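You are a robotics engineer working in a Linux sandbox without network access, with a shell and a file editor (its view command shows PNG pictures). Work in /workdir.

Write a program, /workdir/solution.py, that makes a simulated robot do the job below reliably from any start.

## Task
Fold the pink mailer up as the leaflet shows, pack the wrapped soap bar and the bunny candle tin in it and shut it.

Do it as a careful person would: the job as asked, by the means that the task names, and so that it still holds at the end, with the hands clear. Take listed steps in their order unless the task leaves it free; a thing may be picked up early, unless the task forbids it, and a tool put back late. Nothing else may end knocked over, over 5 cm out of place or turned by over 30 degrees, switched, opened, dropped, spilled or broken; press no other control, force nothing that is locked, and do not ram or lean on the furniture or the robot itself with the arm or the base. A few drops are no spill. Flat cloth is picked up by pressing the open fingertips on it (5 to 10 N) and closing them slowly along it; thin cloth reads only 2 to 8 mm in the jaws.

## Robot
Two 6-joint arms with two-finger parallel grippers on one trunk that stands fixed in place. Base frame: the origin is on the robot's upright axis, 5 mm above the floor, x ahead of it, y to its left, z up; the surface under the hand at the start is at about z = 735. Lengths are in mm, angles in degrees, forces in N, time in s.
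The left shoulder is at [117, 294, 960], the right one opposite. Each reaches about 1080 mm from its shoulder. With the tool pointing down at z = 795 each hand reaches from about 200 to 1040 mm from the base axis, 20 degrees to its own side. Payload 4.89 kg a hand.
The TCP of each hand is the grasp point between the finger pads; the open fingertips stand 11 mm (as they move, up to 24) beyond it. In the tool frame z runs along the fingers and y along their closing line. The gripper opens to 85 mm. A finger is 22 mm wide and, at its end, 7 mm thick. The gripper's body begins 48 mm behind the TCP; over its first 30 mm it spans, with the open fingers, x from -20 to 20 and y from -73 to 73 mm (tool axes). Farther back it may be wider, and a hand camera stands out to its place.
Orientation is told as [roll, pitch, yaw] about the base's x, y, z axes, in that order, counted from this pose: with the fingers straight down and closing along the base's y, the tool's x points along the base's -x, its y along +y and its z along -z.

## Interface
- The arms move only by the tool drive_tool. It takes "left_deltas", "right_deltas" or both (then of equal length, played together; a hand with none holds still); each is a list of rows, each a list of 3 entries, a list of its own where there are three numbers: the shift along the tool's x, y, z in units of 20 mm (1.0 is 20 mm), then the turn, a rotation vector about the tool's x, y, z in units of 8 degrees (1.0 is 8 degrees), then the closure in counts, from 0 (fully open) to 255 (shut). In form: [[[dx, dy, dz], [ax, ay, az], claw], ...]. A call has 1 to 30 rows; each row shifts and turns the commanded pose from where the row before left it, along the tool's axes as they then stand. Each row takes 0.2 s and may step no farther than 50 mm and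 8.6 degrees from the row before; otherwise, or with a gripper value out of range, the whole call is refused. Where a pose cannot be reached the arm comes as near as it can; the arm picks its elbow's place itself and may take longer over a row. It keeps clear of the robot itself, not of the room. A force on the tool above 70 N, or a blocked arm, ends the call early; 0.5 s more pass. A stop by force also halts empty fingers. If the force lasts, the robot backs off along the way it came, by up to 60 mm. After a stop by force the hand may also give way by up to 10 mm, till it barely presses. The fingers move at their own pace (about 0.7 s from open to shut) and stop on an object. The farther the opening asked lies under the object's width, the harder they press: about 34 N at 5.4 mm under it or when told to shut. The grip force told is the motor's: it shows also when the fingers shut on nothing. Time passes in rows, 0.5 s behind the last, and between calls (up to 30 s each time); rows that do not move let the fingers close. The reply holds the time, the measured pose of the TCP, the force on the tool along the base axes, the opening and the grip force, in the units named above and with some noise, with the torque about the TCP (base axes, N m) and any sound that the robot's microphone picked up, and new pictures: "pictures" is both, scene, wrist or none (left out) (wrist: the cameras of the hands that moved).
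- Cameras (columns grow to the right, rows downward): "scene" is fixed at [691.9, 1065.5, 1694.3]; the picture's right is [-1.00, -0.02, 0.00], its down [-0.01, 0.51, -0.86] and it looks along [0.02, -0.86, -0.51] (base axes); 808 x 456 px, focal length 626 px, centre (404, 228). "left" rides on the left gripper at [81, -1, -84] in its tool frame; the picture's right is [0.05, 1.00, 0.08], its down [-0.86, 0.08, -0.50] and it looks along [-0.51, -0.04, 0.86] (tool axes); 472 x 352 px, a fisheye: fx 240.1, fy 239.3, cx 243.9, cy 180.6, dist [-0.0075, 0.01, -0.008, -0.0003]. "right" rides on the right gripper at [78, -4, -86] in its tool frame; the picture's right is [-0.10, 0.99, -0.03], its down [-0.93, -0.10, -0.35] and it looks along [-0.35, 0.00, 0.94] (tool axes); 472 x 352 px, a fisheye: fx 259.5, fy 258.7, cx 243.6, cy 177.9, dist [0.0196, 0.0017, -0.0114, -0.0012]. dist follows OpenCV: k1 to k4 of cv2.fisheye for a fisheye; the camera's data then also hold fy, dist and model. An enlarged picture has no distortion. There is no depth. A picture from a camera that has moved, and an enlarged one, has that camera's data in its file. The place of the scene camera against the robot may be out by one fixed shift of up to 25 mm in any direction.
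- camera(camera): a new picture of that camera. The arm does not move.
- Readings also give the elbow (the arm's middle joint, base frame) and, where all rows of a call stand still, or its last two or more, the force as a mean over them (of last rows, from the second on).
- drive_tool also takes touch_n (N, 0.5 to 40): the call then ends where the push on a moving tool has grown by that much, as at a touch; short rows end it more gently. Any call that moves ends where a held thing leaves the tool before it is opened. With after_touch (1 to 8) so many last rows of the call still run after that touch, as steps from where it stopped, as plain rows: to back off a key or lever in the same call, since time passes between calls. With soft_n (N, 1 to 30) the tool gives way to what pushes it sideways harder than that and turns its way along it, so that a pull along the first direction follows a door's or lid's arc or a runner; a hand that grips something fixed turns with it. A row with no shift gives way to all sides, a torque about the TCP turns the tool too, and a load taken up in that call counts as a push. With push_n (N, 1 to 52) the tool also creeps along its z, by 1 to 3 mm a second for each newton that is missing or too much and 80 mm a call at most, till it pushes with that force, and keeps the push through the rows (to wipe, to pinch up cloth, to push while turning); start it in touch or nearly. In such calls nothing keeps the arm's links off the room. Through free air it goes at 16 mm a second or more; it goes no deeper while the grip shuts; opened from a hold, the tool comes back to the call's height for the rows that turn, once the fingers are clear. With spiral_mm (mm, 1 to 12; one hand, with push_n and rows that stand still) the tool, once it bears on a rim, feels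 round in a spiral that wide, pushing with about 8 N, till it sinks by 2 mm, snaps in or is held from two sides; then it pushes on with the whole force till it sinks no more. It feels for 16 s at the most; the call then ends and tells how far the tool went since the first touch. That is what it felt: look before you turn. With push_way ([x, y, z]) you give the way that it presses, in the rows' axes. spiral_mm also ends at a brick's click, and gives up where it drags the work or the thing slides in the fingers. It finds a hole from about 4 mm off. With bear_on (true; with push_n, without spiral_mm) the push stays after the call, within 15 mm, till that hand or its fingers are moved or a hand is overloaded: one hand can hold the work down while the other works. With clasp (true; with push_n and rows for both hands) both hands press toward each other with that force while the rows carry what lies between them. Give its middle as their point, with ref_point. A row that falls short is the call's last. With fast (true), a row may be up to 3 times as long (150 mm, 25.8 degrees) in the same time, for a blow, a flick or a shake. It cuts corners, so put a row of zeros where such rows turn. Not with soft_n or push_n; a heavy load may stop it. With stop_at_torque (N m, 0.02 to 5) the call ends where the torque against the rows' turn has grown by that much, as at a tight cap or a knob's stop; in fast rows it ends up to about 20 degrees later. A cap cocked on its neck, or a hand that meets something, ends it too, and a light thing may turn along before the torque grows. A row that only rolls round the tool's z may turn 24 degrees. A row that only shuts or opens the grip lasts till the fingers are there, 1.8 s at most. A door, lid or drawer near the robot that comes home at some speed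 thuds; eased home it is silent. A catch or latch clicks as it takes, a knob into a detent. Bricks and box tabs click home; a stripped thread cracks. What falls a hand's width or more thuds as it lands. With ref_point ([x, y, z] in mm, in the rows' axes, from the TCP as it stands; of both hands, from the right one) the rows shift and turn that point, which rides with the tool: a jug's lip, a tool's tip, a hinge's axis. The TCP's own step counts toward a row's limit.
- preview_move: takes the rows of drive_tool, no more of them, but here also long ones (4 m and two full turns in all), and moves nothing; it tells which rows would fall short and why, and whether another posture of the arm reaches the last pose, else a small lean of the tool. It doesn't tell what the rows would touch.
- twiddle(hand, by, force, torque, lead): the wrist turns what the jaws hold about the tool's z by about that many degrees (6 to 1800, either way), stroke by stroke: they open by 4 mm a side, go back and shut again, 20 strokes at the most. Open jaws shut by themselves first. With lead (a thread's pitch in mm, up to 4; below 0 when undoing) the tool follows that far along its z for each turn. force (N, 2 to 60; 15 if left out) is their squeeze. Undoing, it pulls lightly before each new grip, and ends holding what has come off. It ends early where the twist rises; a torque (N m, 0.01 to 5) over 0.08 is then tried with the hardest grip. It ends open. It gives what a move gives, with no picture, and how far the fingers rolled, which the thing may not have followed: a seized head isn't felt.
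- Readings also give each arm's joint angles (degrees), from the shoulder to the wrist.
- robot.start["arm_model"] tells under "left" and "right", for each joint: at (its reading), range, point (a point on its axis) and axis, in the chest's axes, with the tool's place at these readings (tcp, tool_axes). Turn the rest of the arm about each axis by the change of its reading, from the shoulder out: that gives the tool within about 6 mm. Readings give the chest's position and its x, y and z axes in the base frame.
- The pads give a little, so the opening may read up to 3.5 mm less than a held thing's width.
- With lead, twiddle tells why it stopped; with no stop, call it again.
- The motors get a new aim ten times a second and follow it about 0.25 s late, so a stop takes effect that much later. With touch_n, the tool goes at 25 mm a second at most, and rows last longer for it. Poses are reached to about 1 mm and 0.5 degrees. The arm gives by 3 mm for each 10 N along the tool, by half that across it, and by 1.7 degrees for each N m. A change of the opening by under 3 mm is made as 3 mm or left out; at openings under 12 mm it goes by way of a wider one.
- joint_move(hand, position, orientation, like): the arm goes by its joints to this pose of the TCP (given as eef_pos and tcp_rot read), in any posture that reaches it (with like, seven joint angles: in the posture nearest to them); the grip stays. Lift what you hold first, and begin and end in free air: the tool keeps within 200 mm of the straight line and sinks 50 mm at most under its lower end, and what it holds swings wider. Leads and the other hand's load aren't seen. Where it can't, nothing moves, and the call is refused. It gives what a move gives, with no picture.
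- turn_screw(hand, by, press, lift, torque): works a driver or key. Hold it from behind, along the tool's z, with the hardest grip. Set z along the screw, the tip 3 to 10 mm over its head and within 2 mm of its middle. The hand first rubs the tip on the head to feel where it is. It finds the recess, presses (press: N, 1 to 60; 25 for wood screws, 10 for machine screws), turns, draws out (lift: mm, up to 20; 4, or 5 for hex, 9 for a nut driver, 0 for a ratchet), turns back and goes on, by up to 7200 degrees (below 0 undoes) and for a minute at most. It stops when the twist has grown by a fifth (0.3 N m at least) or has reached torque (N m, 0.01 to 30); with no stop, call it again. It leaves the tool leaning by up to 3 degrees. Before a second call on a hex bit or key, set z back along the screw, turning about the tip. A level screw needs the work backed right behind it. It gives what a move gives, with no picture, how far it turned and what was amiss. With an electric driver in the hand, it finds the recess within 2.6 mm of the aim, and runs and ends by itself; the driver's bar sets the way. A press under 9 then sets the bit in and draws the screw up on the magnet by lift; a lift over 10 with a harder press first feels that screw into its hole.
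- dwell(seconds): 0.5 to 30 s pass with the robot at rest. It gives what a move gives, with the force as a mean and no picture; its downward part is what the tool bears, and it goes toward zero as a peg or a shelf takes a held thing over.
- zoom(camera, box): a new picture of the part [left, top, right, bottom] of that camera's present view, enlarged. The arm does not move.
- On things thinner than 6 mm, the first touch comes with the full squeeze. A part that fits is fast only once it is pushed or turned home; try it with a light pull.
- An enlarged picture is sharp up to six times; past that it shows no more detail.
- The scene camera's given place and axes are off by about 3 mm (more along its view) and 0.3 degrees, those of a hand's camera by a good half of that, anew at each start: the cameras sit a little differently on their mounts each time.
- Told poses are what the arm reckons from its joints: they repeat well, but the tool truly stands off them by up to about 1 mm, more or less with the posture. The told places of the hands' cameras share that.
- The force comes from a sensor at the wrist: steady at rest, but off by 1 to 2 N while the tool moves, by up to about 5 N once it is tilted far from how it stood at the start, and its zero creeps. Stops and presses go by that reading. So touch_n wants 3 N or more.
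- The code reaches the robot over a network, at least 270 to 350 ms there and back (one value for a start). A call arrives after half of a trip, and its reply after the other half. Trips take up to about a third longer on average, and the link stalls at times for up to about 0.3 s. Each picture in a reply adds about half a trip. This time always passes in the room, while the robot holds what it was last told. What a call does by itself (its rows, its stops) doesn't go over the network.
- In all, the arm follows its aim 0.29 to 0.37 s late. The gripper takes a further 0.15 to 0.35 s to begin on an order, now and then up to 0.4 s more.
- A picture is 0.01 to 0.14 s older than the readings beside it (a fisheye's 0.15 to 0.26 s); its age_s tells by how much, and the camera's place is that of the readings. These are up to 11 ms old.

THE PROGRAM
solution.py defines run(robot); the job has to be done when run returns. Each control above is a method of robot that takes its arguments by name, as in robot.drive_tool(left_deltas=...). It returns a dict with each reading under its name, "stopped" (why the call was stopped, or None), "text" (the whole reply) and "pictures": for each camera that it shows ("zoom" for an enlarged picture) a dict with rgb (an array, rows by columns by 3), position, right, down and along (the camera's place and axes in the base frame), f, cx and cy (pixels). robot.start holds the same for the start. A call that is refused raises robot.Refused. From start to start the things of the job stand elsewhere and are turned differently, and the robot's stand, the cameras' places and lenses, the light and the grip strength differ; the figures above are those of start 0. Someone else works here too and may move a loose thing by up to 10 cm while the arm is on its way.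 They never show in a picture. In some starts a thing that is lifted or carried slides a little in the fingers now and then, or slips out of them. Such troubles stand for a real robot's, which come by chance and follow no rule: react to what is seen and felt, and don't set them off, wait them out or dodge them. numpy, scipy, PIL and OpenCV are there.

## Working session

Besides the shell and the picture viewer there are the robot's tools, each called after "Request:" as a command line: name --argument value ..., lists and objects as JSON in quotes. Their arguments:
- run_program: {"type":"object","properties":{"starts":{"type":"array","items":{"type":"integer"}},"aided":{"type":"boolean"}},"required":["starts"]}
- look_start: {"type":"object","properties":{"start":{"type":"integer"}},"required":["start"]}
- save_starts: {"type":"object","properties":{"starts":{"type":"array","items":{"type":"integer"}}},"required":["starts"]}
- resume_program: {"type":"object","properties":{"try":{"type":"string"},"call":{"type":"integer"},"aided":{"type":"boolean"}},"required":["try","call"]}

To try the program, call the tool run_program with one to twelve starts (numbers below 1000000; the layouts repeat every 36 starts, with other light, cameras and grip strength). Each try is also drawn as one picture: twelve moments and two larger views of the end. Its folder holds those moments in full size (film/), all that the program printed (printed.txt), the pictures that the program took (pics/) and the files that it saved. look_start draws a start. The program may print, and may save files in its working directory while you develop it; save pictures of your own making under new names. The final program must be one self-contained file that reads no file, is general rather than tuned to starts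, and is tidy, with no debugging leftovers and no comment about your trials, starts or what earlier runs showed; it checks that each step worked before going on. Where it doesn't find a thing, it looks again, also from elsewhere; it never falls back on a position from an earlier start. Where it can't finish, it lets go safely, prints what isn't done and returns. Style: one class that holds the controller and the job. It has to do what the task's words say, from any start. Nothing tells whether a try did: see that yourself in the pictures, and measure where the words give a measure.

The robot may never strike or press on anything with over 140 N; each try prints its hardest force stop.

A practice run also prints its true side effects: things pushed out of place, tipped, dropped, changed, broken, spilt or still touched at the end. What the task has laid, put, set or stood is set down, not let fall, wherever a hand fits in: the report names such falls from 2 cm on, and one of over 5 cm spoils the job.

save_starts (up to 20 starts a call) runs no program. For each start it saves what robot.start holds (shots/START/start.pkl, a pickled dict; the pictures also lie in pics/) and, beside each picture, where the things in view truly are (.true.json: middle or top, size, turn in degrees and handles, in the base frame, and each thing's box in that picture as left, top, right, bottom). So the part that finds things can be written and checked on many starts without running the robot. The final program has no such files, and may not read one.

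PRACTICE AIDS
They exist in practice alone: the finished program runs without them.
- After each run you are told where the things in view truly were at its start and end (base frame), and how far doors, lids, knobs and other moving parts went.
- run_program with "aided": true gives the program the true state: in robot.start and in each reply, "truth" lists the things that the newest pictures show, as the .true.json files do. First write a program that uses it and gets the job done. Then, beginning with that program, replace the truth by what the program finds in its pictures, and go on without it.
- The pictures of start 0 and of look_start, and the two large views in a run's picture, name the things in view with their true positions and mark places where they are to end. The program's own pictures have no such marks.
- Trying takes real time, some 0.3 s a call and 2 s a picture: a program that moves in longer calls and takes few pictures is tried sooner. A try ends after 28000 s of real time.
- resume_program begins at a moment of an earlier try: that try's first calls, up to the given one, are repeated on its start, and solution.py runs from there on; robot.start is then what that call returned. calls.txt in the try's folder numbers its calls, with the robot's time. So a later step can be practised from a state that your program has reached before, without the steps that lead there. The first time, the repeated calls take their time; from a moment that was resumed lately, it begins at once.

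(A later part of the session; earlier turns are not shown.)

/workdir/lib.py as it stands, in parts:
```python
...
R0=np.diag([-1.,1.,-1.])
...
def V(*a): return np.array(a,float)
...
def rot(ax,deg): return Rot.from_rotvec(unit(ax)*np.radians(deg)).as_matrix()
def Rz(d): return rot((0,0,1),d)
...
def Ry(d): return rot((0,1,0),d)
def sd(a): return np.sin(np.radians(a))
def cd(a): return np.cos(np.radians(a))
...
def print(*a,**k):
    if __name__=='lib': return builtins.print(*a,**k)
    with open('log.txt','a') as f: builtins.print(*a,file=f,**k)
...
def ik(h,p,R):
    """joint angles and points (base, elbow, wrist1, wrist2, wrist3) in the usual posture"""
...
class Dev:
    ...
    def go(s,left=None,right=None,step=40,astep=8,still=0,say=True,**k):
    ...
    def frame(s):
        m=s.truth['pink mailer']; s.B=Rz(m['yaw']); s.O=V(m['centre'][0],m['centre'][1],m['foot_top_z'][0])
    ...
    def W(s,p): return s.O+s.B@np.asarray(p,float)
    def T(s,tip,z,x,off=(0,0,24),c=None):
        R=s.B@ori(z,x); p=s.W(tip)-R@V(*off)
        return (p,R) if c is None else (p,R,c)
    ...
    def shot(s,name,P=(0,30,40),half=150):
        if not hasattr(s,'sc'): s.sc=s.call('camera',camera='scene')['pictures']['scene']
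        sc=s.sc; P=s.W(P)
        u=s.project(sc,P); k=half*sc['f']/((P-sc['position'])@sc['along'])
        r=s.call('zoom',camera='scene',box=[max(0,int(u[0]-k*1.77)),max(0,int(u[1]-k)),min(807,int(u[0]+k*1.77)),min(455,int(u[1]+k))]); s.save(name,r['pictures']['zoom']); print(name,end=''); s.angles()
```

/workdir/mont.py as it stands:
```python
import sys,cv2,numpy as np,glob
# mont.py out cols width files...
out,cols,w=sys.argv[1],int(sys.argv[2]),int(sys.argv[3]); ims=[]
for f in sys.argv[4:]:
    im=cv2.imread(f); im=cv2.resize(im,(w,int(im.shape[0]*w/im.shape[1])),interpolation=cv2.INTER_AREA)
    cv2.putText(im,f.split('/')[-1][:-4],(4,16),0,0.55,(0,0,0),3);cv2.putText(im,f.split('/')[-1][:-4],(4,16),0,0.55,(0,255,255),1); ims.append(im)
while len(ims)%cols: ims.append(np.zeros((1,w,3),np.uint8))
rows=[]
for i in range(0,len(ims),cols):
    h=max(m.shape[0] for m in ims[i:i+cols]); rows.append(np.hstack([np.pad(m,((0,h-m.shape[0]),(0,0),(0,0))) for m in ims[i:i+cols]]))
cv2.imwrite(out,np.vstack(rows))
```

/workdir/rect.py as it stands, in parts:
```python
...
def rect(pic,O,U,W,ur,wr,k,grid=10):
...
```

```bash
cd /workdir
cat > model.py <<'E'
from lib import *
def mir(P): return [(-x,y) for x,y in P[::-1]]
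def sym(P): return P+mir(P)
EAR=[(89.9,54.8),(133.5,54.8),(137.4,58.7),(137.4,96.5),(112.5,111),(89.9,112.5)]
PAN={'base':(None,None,None,sym([(93.2,-51.5),(93.2,51.5)])),
 'fw':('base',(0,-51.5),(-1,0),sym([(0,-103.8),(5.2,-105.2),(9.1,-109),(10.5,-114.3),(90.6,-114.3),(90.6,-51.5)])),
 'bw':('base',(0,51.5),(1,0),sym([(90.6,51.5),(90.6,114.5)])),
 'l':('bw',(0,114.5),(1,0),sym([(82.6,114.5),(82.6,214)])),
 'tf':('l',(0,214),(1,0),sym([(77.5,214),(77.5,249),(75.8,257.2),(71,264.4),(64,269.1),(55.5,270.8)]))}
for k,s in (('r',1),('l',-1)):
    f=(lambda P:P) if s>0 else mir
    PAN[k+'fe']=('fw',(s*89.9,0),(0,-s),f([(x,-y) for x,y in EAR[::-1]]))
    PAN[k+'be']=('bw',(s*89.9,0),(0,-s),f(EAR))
    PAN[k+'ow']=('base',(s*93.2,0),(0,-s),f([(93.2,-53),(156.3,-53),(156.3,53),(93.2,53)]))
    PAN[k+'wt']=(k+'ow',(s*156.3,0),(0,-s),f([(156.3,-48.8),(163.2,-48.5),(163.2,48.5),(156.3,48.8)]))
    PAN[k+'iw']=(k+'wt',(s*163.2,0),(0,-s),f([(163.2,-48.5),(224,-45.7),(224,-9.5),(227,-8),(227,8),(224,9.5),(224,45.7),(163.2,48.5)]))
    PAN[k+'lw']=('l',(s*82,0),(0,-s),f([(82,117.3),(91,118.3),(100,122),(109,128),(118,136),(127,147),(136,159.3),(136,188.5),(82,207.7)]))
def frames(A):
    F={}
    for n,(par,piv,ax,_) in PAN.items():
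        if par is None: F[n]=(np.eye(3),V(0,0,1.4)); continue
        R,t=F[par]; Q=rot((*ax,0),A.get(n,0)); p=V(*piv,0); F[n]=(R@Q,t+R@(p-Q@p))
    return F
def pdist(P,poly):
    a=np.array(poly,float); b=np.roll(a,-1,0); q=P[:,None,:2]-a; e=b-a
    t=np.clip((q*e).sum(-1)/((e*e).sum(-1)+1e-9),0,1); d=np.linalg.norm(q-t[...,None]*e,axis=-1).min(1)
    c=((a[:,1]>P[:,None,1])!=(b[:,1]>P[:,None,1]))&(q[...,0]<e[:,0]*q[...,1]/(e[:,1]+1e-12))
    d[c.sum(1)%2==1]=0
    return np.hypot(d,P[:,2])-1.4
def tipz(w): return -33+np.sqrt(57.2**2-(w/2-5.5)**2)
def prism(poly,hx,step=3):
    out=[]; poly=np.array(poly,float)
    hx=np.broadcast_to(hx,len(poly))
    for i in range(len(poly)):
        j=(i+1)%len(poly); a,b=poly[i],poly[j]
        for t in np.linspace(0,1,int(np.linalg.norm(a-b)/step)+2)[:-1]:
            h=hx[i]+(hx[j]-hx[i])*t
            for x in np.linspace(-h,h,int(2*h/step)+2): out.append((x,*(a+(b-a)*t)))
    return np.array(out)
import functools
@functools.lru_cache(None)
def hand(w):
    t=tipz(w); y=w/2; G={}
    two=lambda P:np.vstack([P,P*V(1,-1,1)])
    G['pad']=two(prism([(y,t),(y+6.3,t),(y+6.3,t-37.5),(y,t-37.5)],11,2.5))
    G['fol']=two(prism([(y+7,t-6),(y+12,t-6),(y+13.5,t-11),(y+30.5,t-49),(y+28,t-57),(y+2,t-49)],[7.5,7.5,7.5,13.5,13.5,13.5]))
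    c=V(np.interp(w,[0,42,85],[56,59,62]),np.interp(w,[0,42,85],[-65,-76,-87]))
    G['link']=two(np.vstack([prism([(y+31,t-50),c+V(6,2),c+V(3,-6),(35,-90)],12,4),prism([(y+2,t-60),(y+13,t-60),(19,-80),(7,-80)],19,4)]))
    cyl=np.array([(40*cd(a),40*sd(a),z) for a in range(0,360,8) for z in range(-240,-99,5)])
    G['body']=np.vstack([prism([(-22,-48),(22,-48),(42,-82),(38,-100),(-38,-100),(-42,-82)],15,4),cyl])
    G['box']=prism([(-55,-122),(-55,-83),(-30,-83),(-30,-122)],20,4)[:,[1,0,2]]
    G['cam']=prism([(63,-93),(86,-82),(98,-107),(75,-118),(38,-128),(38,-117)],15,4)[:,[1,0,2]]
    return G
def clear(p,R,w,A,lim=6):
    """p,R in box frame; lists (part,panel,dist) nearer than lim"""
    out=[]; F=frames(A)
    for g,P in hand(int(round(w))).items():
        P=P@R.T+p
        if P[:,2].min()<lim and g!='pad': out.append((g,'table',round(P[:,2].min(),1)))
        for n,(Q,t) in F.items():
            L=(P-t)@Q; L=L[np.abs(L[:,2])<lim+1.4]
            if len(L):
                d=pdist(L,PAN[n][3]).min()
                if d<lim: out.append((g,n,round(d,1)))
    return ' '.join(f'{g}/{n}:{d}' for g,n,d in out)
def handgap(a,b):
    from scipy.spatial import cKDTree
    P=[np.vstack(list(hand(int(w)).values()))[::3]@R.T+p for p,R,w in (a,b)]
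    return cKDTree(P[0]).query(P[1])[0].min()
E
python3 - <<'E'
s=open('/workdir/lib.py').read()
s+='''    def P(s,tip,R,off=(0,0,24),c=None):
        R=s.B@R; p=s.W(tip)-R@V(*off)
        return (p,R) if c is None else (p,R,c)
    def nudge(s,h,v,**k):
        p,R=s.cmd[h]; return s.go(**{h:(p+s.B@V(*v),R)},**k)
    def mark(s,name):
        print('MARK',name,s.n); pickle.dump((s.cmd,s.claw,s.B,s.O,getattr(s,'z0',0)),open(f'mark{s.n}.pkl','wb'))
    def restore(s):
        if 'STATE' in globals(): s.cmd,s.claw,s.B,s.O,s.z0=pickle.loads(STATE)
def lean(az,t,spin=0):
    """hand leans by t toward azimuth az (camera on that side, then spun about its own axis)"""
    return Rz(az)@Ry(t)@Rz(spin)@np.diag([1.,-1,-1])
def tipz(w): return -33+np.sqrt(57.2**2-(w/2-5.5)**2)
def cl(w): return int(round(255*(1-w/85.)))
'''
open('/workdir/lib.py','w').write(s)
E
cat > mk <<'E'
#!/bin/bash
# mk exp.py [markfile]
cd /workdir; cat lib.py $1 > solution.py
[ -n "$2" ] && python3 -c "print('STATE=',open('$2','rb').read())" >> solution.py
python3 -m py_compile solution.py
E
chmod +x mk
cat > e4.py <<'E'
def press(d,h,tip,R,off,c,f=30):
    tip=V(*tip)
    d.go(**{h:[d.P(tip+V(0,0,40),R,off,c),d.P(tip+V(0,0,6),R,off,c)]},say=0)
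    d.go(**{h:d.P(tip-V(0,0,0.42*f),R,off,c)},step=5,still=1)
    F=d.B.T@d.F(h); d.nudge(h,(F[0]*0.35,F[1]*0.35,0),still=1)
def lift(d,h,hinge,out,L,R,N,a1,off=(-11,0,24)):
    hinge=V(*hinge,0); out=V(*out,0); up=V(0,0,1)
    d.go(**{h:[d.P(hinge+out*(L+7)+up*40,R,off,255),d.P(hinge+out*(L+7)+up*5,R,off)]},say=0)
    d.go(**{h:d.P(hinge+out*(L+7)-up*3,R,off)},step=4,still=1); z0=d.tip(h,off)[2]
    r=L-N*0.35
    d.go(**{h:[d.P(hinge+out*(L+7)+up*(z0-0.3),R,off),d.P(hinge+out*r+up*(z0-0.3),R,off)]},step=4,still=2)
    e=(d.tip(h,off)-hinge)@out; print('edge',e,z0); r=e-N*0.35
    return r,z0
def run(robot):
    d=Dev(robot); d.frame()
    Rh=lean(-90,0); oh=(0,0,tipz(70))
    d.go(right=(V(600,-250,1000),R0,255),pictures='scene')
    press(d,'left',(0,20,2.8),Rh,oh,cl(70),6)
    d.B=Rz(-90); d.O[:2]=(570,0)
    d.go(left=d.P((0,20,2.8-2.5),Rh,oh),step=10,astep=3); d.nudge('left',(0,0,20)); d.frame(); print(d.O)
    press(d,'left',(0,0,2.8),lean(180,30),(11,0,24),255,32)
    d.mark('held')
    R=lean(-90,0); off=(-11,0,24)
    r,z0=lift(d,'right',(22,-51.5),(0,-1),62.8,R,14,30)
    d.go(right=[d.P((22,-51.5-r*cd(a),z0+r*sd(a)),R,off) for a in range(0,43,3)])
    d.go(right=[d.P((22,-51.5-63*cd(a)-(42-a)*0.3,z0+r*sd(a)),R,off) for a in (36,28,20)]+[d.P((22,-125,20),R,off),d.P((80,-125,80),R,off)])
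    R=Ry(15)@lean(90,0); off=(-11,-5.7,24)
    d.go(right=[d.P((200,100,80),lean(0,0)),d.P((40,278,60),R,off)])
    r,z0=lift(d,'right',(25,51.5),(0,1),219.3,R,6,30,off)
    for a0,a1 in ((0,6),(6,12),(12,20),(20,32),(32,50)):
        d.go(right=[d.P((25,51.5+(r-min(a,12)/12)*cd(a),z0+(r-min(a,12)/12)*sd(a)),R,off) for a in range(a0,a1+1,2)])
    d.shot('b50',(0,80,60),200); d.mark('b50')
E
./mk e4.py; python3 - <<'E'
from model import *
B=Rz(-90);O=V(570,0,731)
for tip,R in [((25,290,0),Ry(15)@lean(90,0)),((25,190,170),Ry(15)@lean(90,0)),((25,50,220),Ry(15)@lean(90,0)),((200,100,80),lean(0,0))]:
    print(ik('right',O+B@(V(*tip)-R[:,2]*24),B@R)[0], R@V(0,-5.7,0))
E
```

```text
[  13.3   66.6   45.3  115.5   75.4 -166.3] [-5.5  0.   1.5]
[  15.    42.7   65.4  112.    75.5 -164.5] [-5.5  0.   1.5]
[  18.3   23.9   88.5  117.2   75.8 -161.1] [-5.5  0.   1.5]
[  7.9  32.2  96.  128.2  90.  -82.1] [0.  5.7 0. ]
```

```bash
cd /workdir; echo ------; cat lib.py; echo ------; cat e4.py; echo ------; cat mk L; ls runs
```

```text
------
import numpy as np, cv2, pickle
from scipy.spatial.transform import Rotation as Rot
R0=np.diag([-1.,1.,-1.])
np.set_printoptions(precision=1,suppress=True,linewidth=200)
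def V(*a): return np.array(a,float)
def unit(v): v=np.asarray(v,float); return v/np.linalg.norm(v)
def rot(ax,deg): return Rot.from_rotvec(unit(ax)*np.radians(deg)).as_matrix()
def Rz(d): return rot((0,0,1),d)
def Rx(d): return rot((1,0,0),d)
def Ry(d): return rot((0,1,0),d)
def sd(a): return np.sin(np.radians(a))
def cd(a): return np.cos(np.radians(a))
def ori(z,x):
    z=unit(z); x=np.asarray(x,float); x=unit(x-z*(x@z)); return np.column_stack([x,np.cross(z,x),z])
H=('left','right')
import builtins
def print(*a,**k):
    if __name__=='lib': return builtins.print(*a,**k)
    with open('log.txt','a') as f: builtins.print(*a,file=f,**k)
MIR=np.diag([1.,-1.,1.])
LIM=np.array([[-170,170],[-95,112],[2,164],[-66,273],[-170,170],[-175,175]],float)
def ik(h,p,R):
    """joint angles and points (base, elbow, wrist1, wrist2, wrist3) in the usual posture"""
    if h=='right': p=MIR@p; R=MIR@R@MIR
    b=V(60,420,960); w=p-242*R[:,2]-b
    rr=np.hypot(w[0],w[1]); a=np.arctan2(w[1],w[0])+np.arcsin(min(1,134/rr))
    e=V(np.cos(a),np.sin(a),0); n=V(-e[1],e[0],0); z=R[:,2]
    j5=np.arccos(np.clip(-z@n,-1,1)); k=unit(np.cross(z,n))
    w1=w-100*k+134*n; D=np.linalg.norm(w1)
    c=(D*D-425**2-392**2)/(2*425*392); j3=np.arccos(np.clip(c,-1,1))
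    j1=np.arctan2(w1@e,w1[2])-np.arctan2(392*np.sin(j3),425+392*np.cos(j3))
    j4=j1+j3+np.arctan2(k[2],k@e)
    j6=np.arctan2(-k@R[:,1],-k@R[:,0])
    q=np.degrees([-a,j1,j3,j4,j5,j6])
    if c>1: q[2]=817-D
    pts=np.array([b,b+425*(e*np.sin(j1)+V(0,0,np.cos(j1))),b+w1,b+w-100*k,b+w,n])
    return q,(pts@MIR if h=='right' else pts)
class Dev:
    def __init__(s,robot):
        s.r=robot; s.truth={}; s.n=0; s.take(robot.start)
        s.cmd={h:s.pose(h) for h in H}
        s.claw={h:int(np.clip(round(255*(1-s.last[h+'_opening']/85.)),0,255)) if s.last[h+'_gripper_force']<5 else 255 for h in H}
    def take(s,r):
        if 'left_eef_pos' in r: s.last=r
        s.fresh={}
        for t in r.get('truth') or []: s.truth[t['name']]=t; s.fresh[t['name']]=t
        return r
    def call(s,name,**k):
        s.n+=1
        return s.take(getattr(s.r,name)(**k))
    def pose(s,h):
        return np.array(s.last[h+'_eef_pos'],float), Rot.from_euler('xyz',s.last[h+'_tcp_rot'],degrees=True).as_matrix()@R0
    def F(s,h): return np.array(s.last[h+'_contact_force'])
    def rows(s,h,way,ns):
        p,R=s.cmd[h]; out=[]; c=s.claw[h]
        for w,n in zip(way,ns):
            q,Q=w[0],w[1]
            if len(w)>2: c=w[2]
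            rv=Rot.from_matrix(R.T@Q).as_rotvec()/n; d=(q-p)/n; dR=Rot.from_rotvec(rv).as_matrix()
            for i in range(n):
                out.append([list(map(float,R.T@d/20)),list(map(float,np.degrees(rv)/8)),int(c)]); R=R@dR
            p=q
        return out,(p,R),c
    def go(s,left=None,right=None,step=40,astep=8,still=0,say=True,**k):
        W={h:(w if isinstance(w,list) else [w]) for h,w in (('left',left),('right',right)) if w is not None}
        m=max(len(w) for w in W.values()); ns=[1]*m
        for h in W:
            W[h]=W[h]+[W[h][-1]]*(m-len(W[h]))
            p,R=s.cmd[h]
            for i,w in enumerate(W[h]):
                ns[i]=max(ns[i],int(np.ceil(np.linalg.norm(w[0]-p)/step-1e-6)),int(np.ceil(np.degrees(Rot.from_matrix(R.T@w[1]).magnitude())/astep-1e-6))); p,R=w[0],w[1]
        rows={}
        for h in W:
            rows[h],s.cmd[h],s.claw[h]=s.rows(h,W[h],ns)
            rows[h]+=[[[0,0,0],[0,0,0],int(s.claw[h])]]*still
        N=sum(ns)+still; pics=k.pop('pictures',None)
        for i in range(0,N,30):
            kk=dict(k)
            if pics and i+30>=N: kk['pictures']=pics
            r=s.call('drive_tool',**{h+'_deltas':rows[h][i:i+30] for h in W},**kk)
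            if 'out of reach' in r['text'] and not r['stopped']: r['stopped']='SHORT'
            if r['stopped']: break
        if say:
            for h in W:
                p,R=s.pose(h)
                print(f'#{s.n} t{r["time"]:.0f} {h[0]} err',s.B.T@(p-s.cmd[h][0]),'F',s.B.T@s.F(h),'op',r[h+'_opening'],r['stopped'] or '',s.extra(r),s.ang())
        if r['stopped'] or s.REL:
            for h in W: s.cmd[h]=s.pose(h)
            if r['stopped']=='SHORT': raise Exception('short')
        return r
    REL=False
    B=np.eye(3); O=np.zeros(3)
    def extra(s,r):
        return ' | '.join(l for l in r['text'].split('\n') if l and not l.startswith(('time:','left_','right_','chest','left joints','right joints','stops so far','stopped in')))[:400]
    def frame(s):
        m=s.truth['pink mailer']; s.B=Rz(m['yaw']); s.O=V(m['centre'][0],m['centre'][1],m['foot_top_z'][0])
    def ang(s):
        return ' '.join(''.join(w[0] for w in n.split()[2:])+'=%.1f'%t['now'] for n,t in sorted(s.fresh.items()) if 'now' in t and abs(t['now'])>0.3)+''.join(' @%s y%d t%d'%(s.B.T@(V(*t['centre'])-s.O),t['yaw'],t['tilt']) for n,t in s.fresh.items() if n=='pink mailer')
    def angles(s): print('  ',s.ang())
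    def angles0(s):
        print('   ',{''.join(w[0] for w in n.split()[2:]):t['now'] for n,t in sorted(s.fresh.items()) if 'now' in t and abs(t['now'])>0.3}, [ (s.B.T@(V(*t['centre'])-s.O),t['yaw'],t['tilt']) for n,t in s.fresh.items() if n=='pink mailer'])
    def project(s,cam,P):
        d=np.asarray(P,float)-cam['position']; x,y,z=d@cam['right'],d@cam['down'],d@cam['along']
        if cam.get('model')=='fisheye':
            r=np.hypot(x,y)+1e-9; t=np.arctan2(r,z); k=cam['dist']; td=t*(1+k[0]*t**2+k[1]*t**4+k[2]*t**6+k[3]*t**8)
            return np.stack([cam['cx']+cam['f']*td*x/r,cam['cy']+cam['fy']*td*y/r],-1)
        return np.stack([cam['cx']+cam['f']*x/z,cam['cy']+cam['f']*y/z],-1)
    def save(s,name,pic):
        cv2.imwrite(name+'.png',pic['rgb'][:,:,::-1]); pickle.dump((pic,{h:s.pose(h) for h in H},s.fresh),open(name+'.pkl','wb'))
    def W(s,p): return s.O+s.B@np.asarray(p,float)
    def T(s,tip,z,x,off=(0,0,24),c=None):
        R=s.B@ori(z,x); p=s.W(tip)-R@V(*off)
        return (p,R) if c is None else (p,R,c)
    def tip(s,h,off=(0,0,24)):
        p,R=s.pose(h); return s.B.T@(p+R@V(*off)-s.O)
    def shot(s,name,P=(0,30,40),half=150):
        if not hasattr(s,'sc'): s.sc=s.call('camera',camera='scene')['pictures']['scene']
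        sc=s.sc; P=s.W(P)
        u=s.project(sc,P); k=half*sc['f']/((P-sc['position'])@sc['along'])
        r=s.call('zoom',camera='scene',box=[max(0,int(u[0]-k*1.77)),max(0,int(u[1]-k)),min(807,int(u[0]+k*1.77)),min(455,int(u[1]+k))]); s.save(name,r['pictures']['zoom']); print(name,end=''); s.angles()
    def P(s,tip,R,off=(0,0,24),c=None):
        R=s.B@R; p=s.W(tip)-R@V(*off)
        return (p,R) if c is None else (p,R,c)
    def nudge(s,h,v,**k):
        p,R=s.cmd[h]; return s.go(**{h:(p+s.B@V(*v),R)},**k)
    def mark(s,name):
        print('MARK',name,s.n); pickle.dump((s.cmd,s.claw,s.B,s.O,getattr(s,'z0',0)),open(f'mark{s.n}.pkl','wb'))
    def restore(s):
        if 'STATE' in globals(): s.cmd,s.claw,s.B,s.O,s.z0=pickle.loads(STATE)
def lean(az,t,spin=0):
    """hand leans by t toward azimuth az (camera on that side, then spun about its own axis)"""
    return Rz(az)@Ry(t)@Rz(spin)@np.diag([1.,-1,-1])
def tipz(w): return -33+np.sqrt(57.2**2-(w/2-5.5)**2)
def cl(w): return int(round(255*(1-w/85.)))
------
def press(d,h,tip,R,off,c,f=30):
    tip=V(*tip)
    d.go(**{h:[d.P(tip+V(0,0,40),R,off,c),d.P(tip+V(0,0,6),R,off,c)]},say=0)
    d.go(**{h:d.P(tip-V(0,0,0.42*f),R,off,c)},step=5,still=1)
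    F=d.B.T@d.F(h); d.nudge(h,(F[0]*0.35,F[1]*0.35,0),still=1)
def lift(d,h,hinge,out,L,R,N,a1,off=(-11,0,24)):
    hinge=V(*hinge,0); out=V(*out,0); up=V(0,0,1)
    d.go(**{h:[d.P(hinge+out*(L+7)+up*40,R,off,255),d.P(hinge+out*(L+7)+up*5,R,off)]},say=0)
    d.go(**{h:d.P(hinge+out*(L+7)-up*3,R,off)},step=4,still=1); z0=d.tip(h,off)[2]
    r=L-N*0.35
    d.go(**{h:[d.P(hinge+out*(L+7)+up*(z0-0.3),R,off),d.P(hinge+out*r+up*(z0-0.3),R,off)]},step=4,still=2)
    e=(d.tip(h,off)-hinge)@out; print('edge',e,z0); r=e-N*0.35
    return r,z0
def run(robot):
    d=Dev(robot); d.frame()
    Rh=lean(-90,0); oh=(0,0,tipz(70))
    d.go(right=(V(600,-250,1000),R0,255),pictures='scene')
    press(d,'left',(0,20,2.8),Rh,oh,cl(70),6)
    d.B=Rz(-90); d.O[:2]=(570,0)
    d.go(left=d.P((0,20,2.8-2.5),Rh,oh),step=10,astep=3); d.nudge('left',(0,0,20)); d.frame(); print(d.O)
    press(d,'left',(0,0,2.8),lean(180,30),(11,0,24),255,32)
    d.mark('held')
    R=lean(-90,0); off=(-11,0,24)
    r,z0=lift(d,'right',(22,-51.5),(0,-1),62.8,R,14,30)
    d.go(right=[d.P((22,-51.5-r*cd(a),z0+r*sd(a)),R,off) for a in range(0,43,3)])
    d.go(right=[d.P((22,-51.5-63*cd(a)-(42-a)*0.3,z0+r*sd(a)),R,off) for a in (36,28,20)]+[d.P((22,-125,20),R,off),d.P((80,-125,80),R,off)])
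    R=Ry(15)@lean(90,0); off=(-11,-5.7,24)
    d.go(right=[d.P((200,100,80),lean(0,0)),d.P((40,278,60),R,off)])
    r,z0=lift(d,'right',(25,51.5),(0,1),219.3,R,6,30,off)
    for a0,a1 in ((0,6),(6,12),(12,20),(20,32),(32,50)):
        d.go(right=[d.P((25,51.5+(r-min(a,12)/12)*cd(a),z0+(r-min(a,12)/12)*sd(a)),R,off) for a in range(a0,a1+1,2)])
    d.shot('b50',(0,80,60),200); d.mark('b50')
------
#!/bin/bash
# mk exp.py [markfile]
cd /workdir; cat lib.py $1 > solution.py
[ -n "$2" ] && python3 -c "print('STATE=',open('$2','rb').read())" >> solution.py
python3 -m py_compile solution.py
#!/bin/bash
d=$(ls -d /workdir/runs/* | tail -1); ln -sfn $d /workdir/last; cat $d/log.txt | cut -c1-${1:-330}; tail -5 $d/printed.txt
003_start1
004_start4
005_start25
006_start25
007_start4
008_start4
009_start4
010_start4
011_start4
012_start112
012_start148
012_start40
012_start76
```

```bash
cd /workdir; cat model.py; echo -----; cat rect.py; cat mont.py; ls v; python3 -c "
import json
d=json.load(open('shots/4/pics/000_scene.true.json'))
print(json.dumps(d)[:6000])"
```

```text
from lib import *
def mir(P): return [(-x,y) for x,y in P[::-1]]
def sym(P): return P+mir(P)
EAR=[(89.9,54.8),(133.5,54.8),(137.4,58.7),(137.4,96.5),(112.5,111),(89.9,112.5)]
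PAN={'base':(None,None,None,sym([(93.2,-51.5),(93.2,51.5)])),
 'fw':('base',(0,-51.5),(-1,0),sym([(0,-103.8),(5.2,-105.2),(9.1,-109),(10.5,-114.3),(90.6,-114.3),(90.6,-51.5)])),
 'bw':('base',(0,51.5),(1,0),sym([(90.6,51.5),(90.6,114.5)])),
 'l':('bw',(0,114.5),(1,0),sym([(82.6,114.5),(82.6,214)])),
 'tf':('l',(0,214),(1,0),sym([(77.5,214),(77.5,249),(75.8,257.2),(71,264.4),(64,269.1),(55.5,270.8)]))}
for k,s in (('r',1),('l',-1)):
    f=(lambda P:P) if s>0 else mir
    PAN[k+'fe']=('fw',(s*89.9,0),(0,-s),f([(x,-y) for x,y in EAR[::-1]]))
    PAN[k+'be']=('bw',(s*89.9,0),(0,-s),f(EAR))
    PAN[k+'ow']=('base',(s*93.2,0),(0,-s),f([(93.2,-53),(156.3,-53),(156.3,53),(93.2,53)]))
    PAN[k+'wt']=(k+'ow',(s*156.3,0),(0,-s),f([(156.3,-48.8),(163.2,-48.5),(163.2,48.5),(156.3,48.8)]))
    PAN[k+'iw']=(k+'wt',(s*163.2,0),(0,-s),f([(163.2,-48.5),(224,-45.7),(224,-9.5),(227,-8),(227,8),(224,9.5),(224,45.7),(163.2,48.5)]))
    PAN[k+'lw']=('l',(s*82,0),(0,-s),f([(82,117.3),(91,118.3),(100,122),(109,128),(118,136),(127,147),(136,159.3),(136,188.5),(82,207.7)]))
def frames(A):
    F={}
    for n,(par,piv,ax,_) in PAN.items():
        if par is None: F[n]=(np.eye(3),V(0,0,1.4)); continue
        R,t=F[par]; Q=rot((*ax,0),A.get(n,0)); p=V(*piv,0); F[n]=(R@Q,t+R@(p-Q@p))
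    return F
def pdist(P,poly):
    a=np.array(poly,float); b=np.roll(a,-1,0); q=P[:,None,:2]-a; e=b-a
    t=np.clip((q*e).sum(-1)/((e*e).sum(-1)+1e-9),0,1); d=np.linalg.norm(q-t[...,None]*e,axis=-1).min(1)
    c=((a[:,1]>P[:,None,1])!=(b[:,1]>P[:,None,1]))&(q[...,0]<e[:,0]*q[...,1]/(e[:,1]+1e-12))
    d[c.sum(1)%2==1]=0
    return np.hypot(d,P[:,2])-1.4
def tipz(w): return -33+np.sqrt(57.2**2-(w/2-5.5)**2)
def prism(poly,hx,step=3):
    out=[]; poly=np.array(poly,float)
    hx=np.broadcast_to(hx,len(poly))
    for i in range(len(poly)):
        j=(i+1)%len(poly); a,b=poly[i],poly[j]
        for t in np.linspace(0,1,int(np.linalg.norm(a-b)/step)+2)[:-1]:
            h=hx[i]+(hx[j]-hx[i])*t
            for x in np.linspace(-h,h,int(2*h/step)+2): out.append((x,*(a+(b-a)*t)))
    return np.array(out)
import functools
@functools.lru_cache(None)
def hand(w):
    t=tipz(w); y=w/2; G={}
    two=lambda P:np.vstack([P,P*V(1,-1,1)])
    G['pad']=two(prism([(y,t),(y+6.3,t),(y+6.3,t-37.5),(y,t-37.5)],11,2.5))
    G['fol']=two(prism([(y+7,t-6),(y+12,t-6),(y+13.5,t-11),(y+30.5,t-49),(y+28,t-57),(y+2,t-49)],[7.5,7.5,7.5,13.5,13.5,13.5]))
    c=V(np.interp(w,[0,42,85],[56,59,62]),np.interp(w,[0,42,85],[-65,-76,-87]))
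    G['link']=two(np.vstack([prism([(y+31,t-50),c+V(6,2),c+V(3,-6),(35,-90)],12,4),prism([(y+2,t-60),(y+13,t-60),(19,-80),(7,-80)],19,4)]))
    cyl=np.array([(40*cd(a),40*sd(a),z) for a in range(0,360,8) for z in range(-240,-99,5)])
    G['body']=np.vstack([prism([(-22,-48),(22,-48),(42,-82),(38,-100),(-38,-100),(-42,-82)],15,4),cyl])
    G['box']=prism([(-55,-122),(-55,-83),(-30,-83),(-30,-122)],20,4)[:,[1,0,2]]
    G['cam']=prism([(63,-93),(86,-82),(98,-107),(75,-118),(38,-128),(38,-117)],15,4)[:,[1,0,2]]
    return G
def clear(p,R,w,A,lim=6):
    """p,R in box frame; lists (part,panel,dist) nearer than lim"""
    out=[]; F=frames(A)
    for g,P in hand(int(round(w))).items():
        P=P@R.T+p
        if P[:,2].min()<lim and g!='pad': out.append((g,'table',round(P[:,2].min(),1)))
        for n,(Q,t) in F.items():
            L=(P-t)@Q; L=L[np.abs(L[:,2])<lim+1.4]
            if len(L):
                d=pdist(L,PAN[n][3]).min()
                if d<lim: out.append((g,n,round(d,1)))
    return ' '.join(f'{g}/{n}:{d}' for g,n,d in out)
def handgap(a,b):
    from scipy.spatial import cKDTree
    P=[np.vstack(list(hand(int(w)).values()))[::3]@R.T+p for p,R,w in (a,b)]
    return cKDTree(P[0]).query(P[1])[0].min()
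-----
from lib import *
proj=lambda c,P:Dev.project(None,c,P)
def rect(pic,O,U,W,ur,wr,k,grid=10):
    u,w=np.meshgrid(np.arange(ur[0],ur[1],1/k),np.arange(wr[1],wr[0],-1/k))
    q=proj(pic,O+u[...,None]*U+w[...,None]*W).astype(np.float32)
    im=cv2.remap(pic['rgb'][:,:,::-1],q[...,0],q[...,1],cv2.INTER_CUBIC)
    if grid:
        g=im.copy()
        for a in range(ur[0],ur[1],grid):
            x=int((a-ur[0])*k); cv2.line(g,(x,0),(x,9999),(0,255,0),1)
            if a%(2*grid)==0: cv2.putText(im,str(a),(x-8,12),0,0.4,(0,255,255),1);cv2.putText(g,str(a),(x-8,12),0,0.4,(0,255,255),1)
        for a in range(wr[0],wr[1],grid):
            y=int((wr[1]-a)*k); cv2.line(g,(0,y),(9999,y),(0,255,0),1)
            if a%(2*grid)==0: cv2.putText(im,str(a),(0,y+4),0,0.4,(0,255,255),1);cv2.putText(g,str(a),(0,y+4),0,0.4,(0,255,255),1)
        im=cv2.addWeighted(im,0.8,g,0.2,0)
    return im
if __name__=='__main__':
    ims=[]
    for n,ax in (('g0',1),('g128',1),('g255',1),('s255',0)):
        pic,P,_=pickle.load(open(f'runs/004_start4/{n}.pkl','rb')); p,R=P['left']
        pic['rgb']=(255*(pic['rgb']/255.)**0.6).astype(np.uint8)
        ims.append(rect(pic,p,R[:,2],R[:,ax],(-160,40),(-80,80) if ax else (-60,100),4))
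    cv2.imwrite('v/a.png',np.vstack([np.hstack(ims[:2]),np.hstack(ims[2:])]))
import sys,cv2,numpy as np,glob
# mont.py out cols width files...
out,cols,w=sys.argv[1],int(sys.argv[2]),int(sys.argv[3]); ims=[]
for f in sys.argv[4:]:
    im=cv2.imread(f); im=cv2.resize(im,(w,int(im.shape[0]*w/im.shape[1])),interpolation=cv2.INTER_AREA)
    cv2.putText(im,f.split('/')[-1][:-4],(4,16),0,0.55,(0,0,0),3);cv2.putText(im,f.split('/')[-1][:-4],(4,16),0,0.55,(0,255,255),1); ims.append(im)
while len(ims)%cols: ims.append(np.zeros((1,w,3),np.uint8))
rows=[]
for i in range(0,len(ims),cols):
    h=max(m.shape[0] for m in ims[i:i+cols]); rows.append(np.hstack([np.pad(m,((0,h-m.shape[0]),(0,0),(0,0))) for m in ims[i:i+cols]]))
cv2.imwrite(out,np.vstack(rows))
a.png
b.png
leaf.png
ov0.png
ov1.png
ov2.png
{"time_s": 0.0, "things": [{"name": "pink mailer", "centre": [591.0, 77.0, 732.0], "size": [186.0, 103.0, 3.0], "yaw": -81.0, "tilt": 0, "foot_top_z": [731.0, 734.0], "box": [282, 226, 392, 307]}, {"name": "wrapped soap bar", "centre": [876.0, -35.0, 742.0], "size": [76.0, 48.0, 22.0], "yaw": -132.0, "tilt": 0, "foot_top_z": [731.0, 752.0], "box": [439, 146, 475, 189]}, {"name": "pink mailer inside", "top": [595.0, 78.0, 734.0], "size": [142.0, 76.0], "yaw": -81.0}, {"name": "bunny candle tin", "centre": [723.0, 304.0, 740.0], "size": [53.0, 53.0, 18.0], "yaw": 104.0, "tilt": 0, "foot_top_z": [731.0, 749.0], "box": [259, 143, 286, 170]}, {"name": "pink mailer left inner wall", "centre": [560.0, 268.0, 732.0], "handles": [[556.0, 291.0, 732.0]], "moves": "turns", "axis": [0.99, 0.16, 0.0], "pivot": [565.0, 238.0, 732.0], "now": -0.0, "shut_open": [90.0, 0.0], "box": [221, 208, 269, 262]}, {"name": "pink mailer left wall top", "centre": [565.0, 235.0, 732.0], "moves": "turns", "axis": [0.99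, 0.16, 0.0], "pivot": [566.0, 231.0, 732.0], "now": -0.0, "shut_open": [90.0, 0.0], "box": [250, 216, 272, 263]}, {"name": "pink mailer left outer wall", "centre": [571.0, 200.0, 732.0], "moves": "turns", "axis": [0.99, 0.16, 0.0], "pivot": [576.0, 169.0, 732.0], "now": -0.0, "shut_open": [90.0, 0.0], "box": [252, 215, 303, 275]}, {"name": "pink mailer right inner wall", "centre": [622.0, -114.0, 732.0], "handles": [[625.0, -137.0, 732.0]], "moves": "turns", "axis": [-0.99, -0.16, 0.0], "pivot": [617.0, -84.0, 732.0], "now": -0.0, "shut_open": [90.0, 0.0], "box": [416, 269, 447, 309]}, {"name": "pink mailer right wall top", "centre": [616.0, -81.0, 732.0], "moves": "turns", "axis": [-0.99, -0.16, 0.0], "pivot": [616.0, -77.0, 732.0], "now": -0.0, "shut_open": [90.0, 0.0], "box": [413, 268, 426, 299]}, {"name": "pink mailer right front ear", "centre": [528.0, -47.0, 732.0], "handles": [[535.0, -63.0, 732.0]], "moves": "turns", "axis": [-0.99, -0.16, 0.0], "pivot": [522.0, -25.0, 732.0], "now": -0.0, "shut_open": [90.0, 0.0], "box": [362, 308, 395, 341]}, {"name": "pink mailer left back ear", "centre": [653.0, 201.0, 732.0], "handles": [[647.0, 217.0, 732.0]], "moves": "turns", "axis": [0.99, 0.16, 0.0], "pivot": [659.0, 179.0, 732.0], "now": 0.0, "shut_open": [90.0, 0.0], "box": [283, 196, 315, 225]}, {"name": "pink mailer right outer wall", "centre": [611.0, -46.0, 732.0], "moves": "turns", "axis": [-0.99, -0.16, 0.0], "pivot": [606.0, -15.0, 732.0], "now": -0.0, "shut_open": [90.0, 0.0], "box": [375, 256, 424, 315]}, {"name": "pink mailer left front ear", "centre": [492.0, 175.0, 732.0], "handles": [[493.0, 192.0, 732.0]], "moves": "turns", "axis": [0.99, 0.16, 0.0], "pivot": [494.0, 152.0, 732.0], "now": -0.0, "shut_open": [90.0, 0.0], "box": [252, 270, 283, 306]}, {"name":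 "pink mailer left lid wing", "centre": [736.0, 207.0, 732.0], "handles": [[742.0, 231.0, 732.0]], "moves": "turns", "axis": [0.99, 0.16, 0.0], "pivot": [738.0, 184.0, 732.0], "now": 0.0, "shut_open": [90.0, 0.0], "box": [303, 158, 336, 198]}, {"name": "striped carousel roof", "centre": [556.0, 483.0, 753.0], "size": [144.0, 144.0, 45.0], "yaw": -97.0, "tilt": 0, "foot_top_z": [731.0, 775.0], "box": [118, 156, 190, 221]}, {"name": "pink mailer right back ear", "centre": [689.0, -21.0, 732.0], "handles": [[688.0, -38.0, 732.0]], "moves": "turns", "axis": [-0.99, -0.16, 0.0], "pivot": [688.0, 2.0, 732.0], "now": 0.0, "shut_open": [90.0, 0.0], "box": [392, 227, 422, 261]}]}
```

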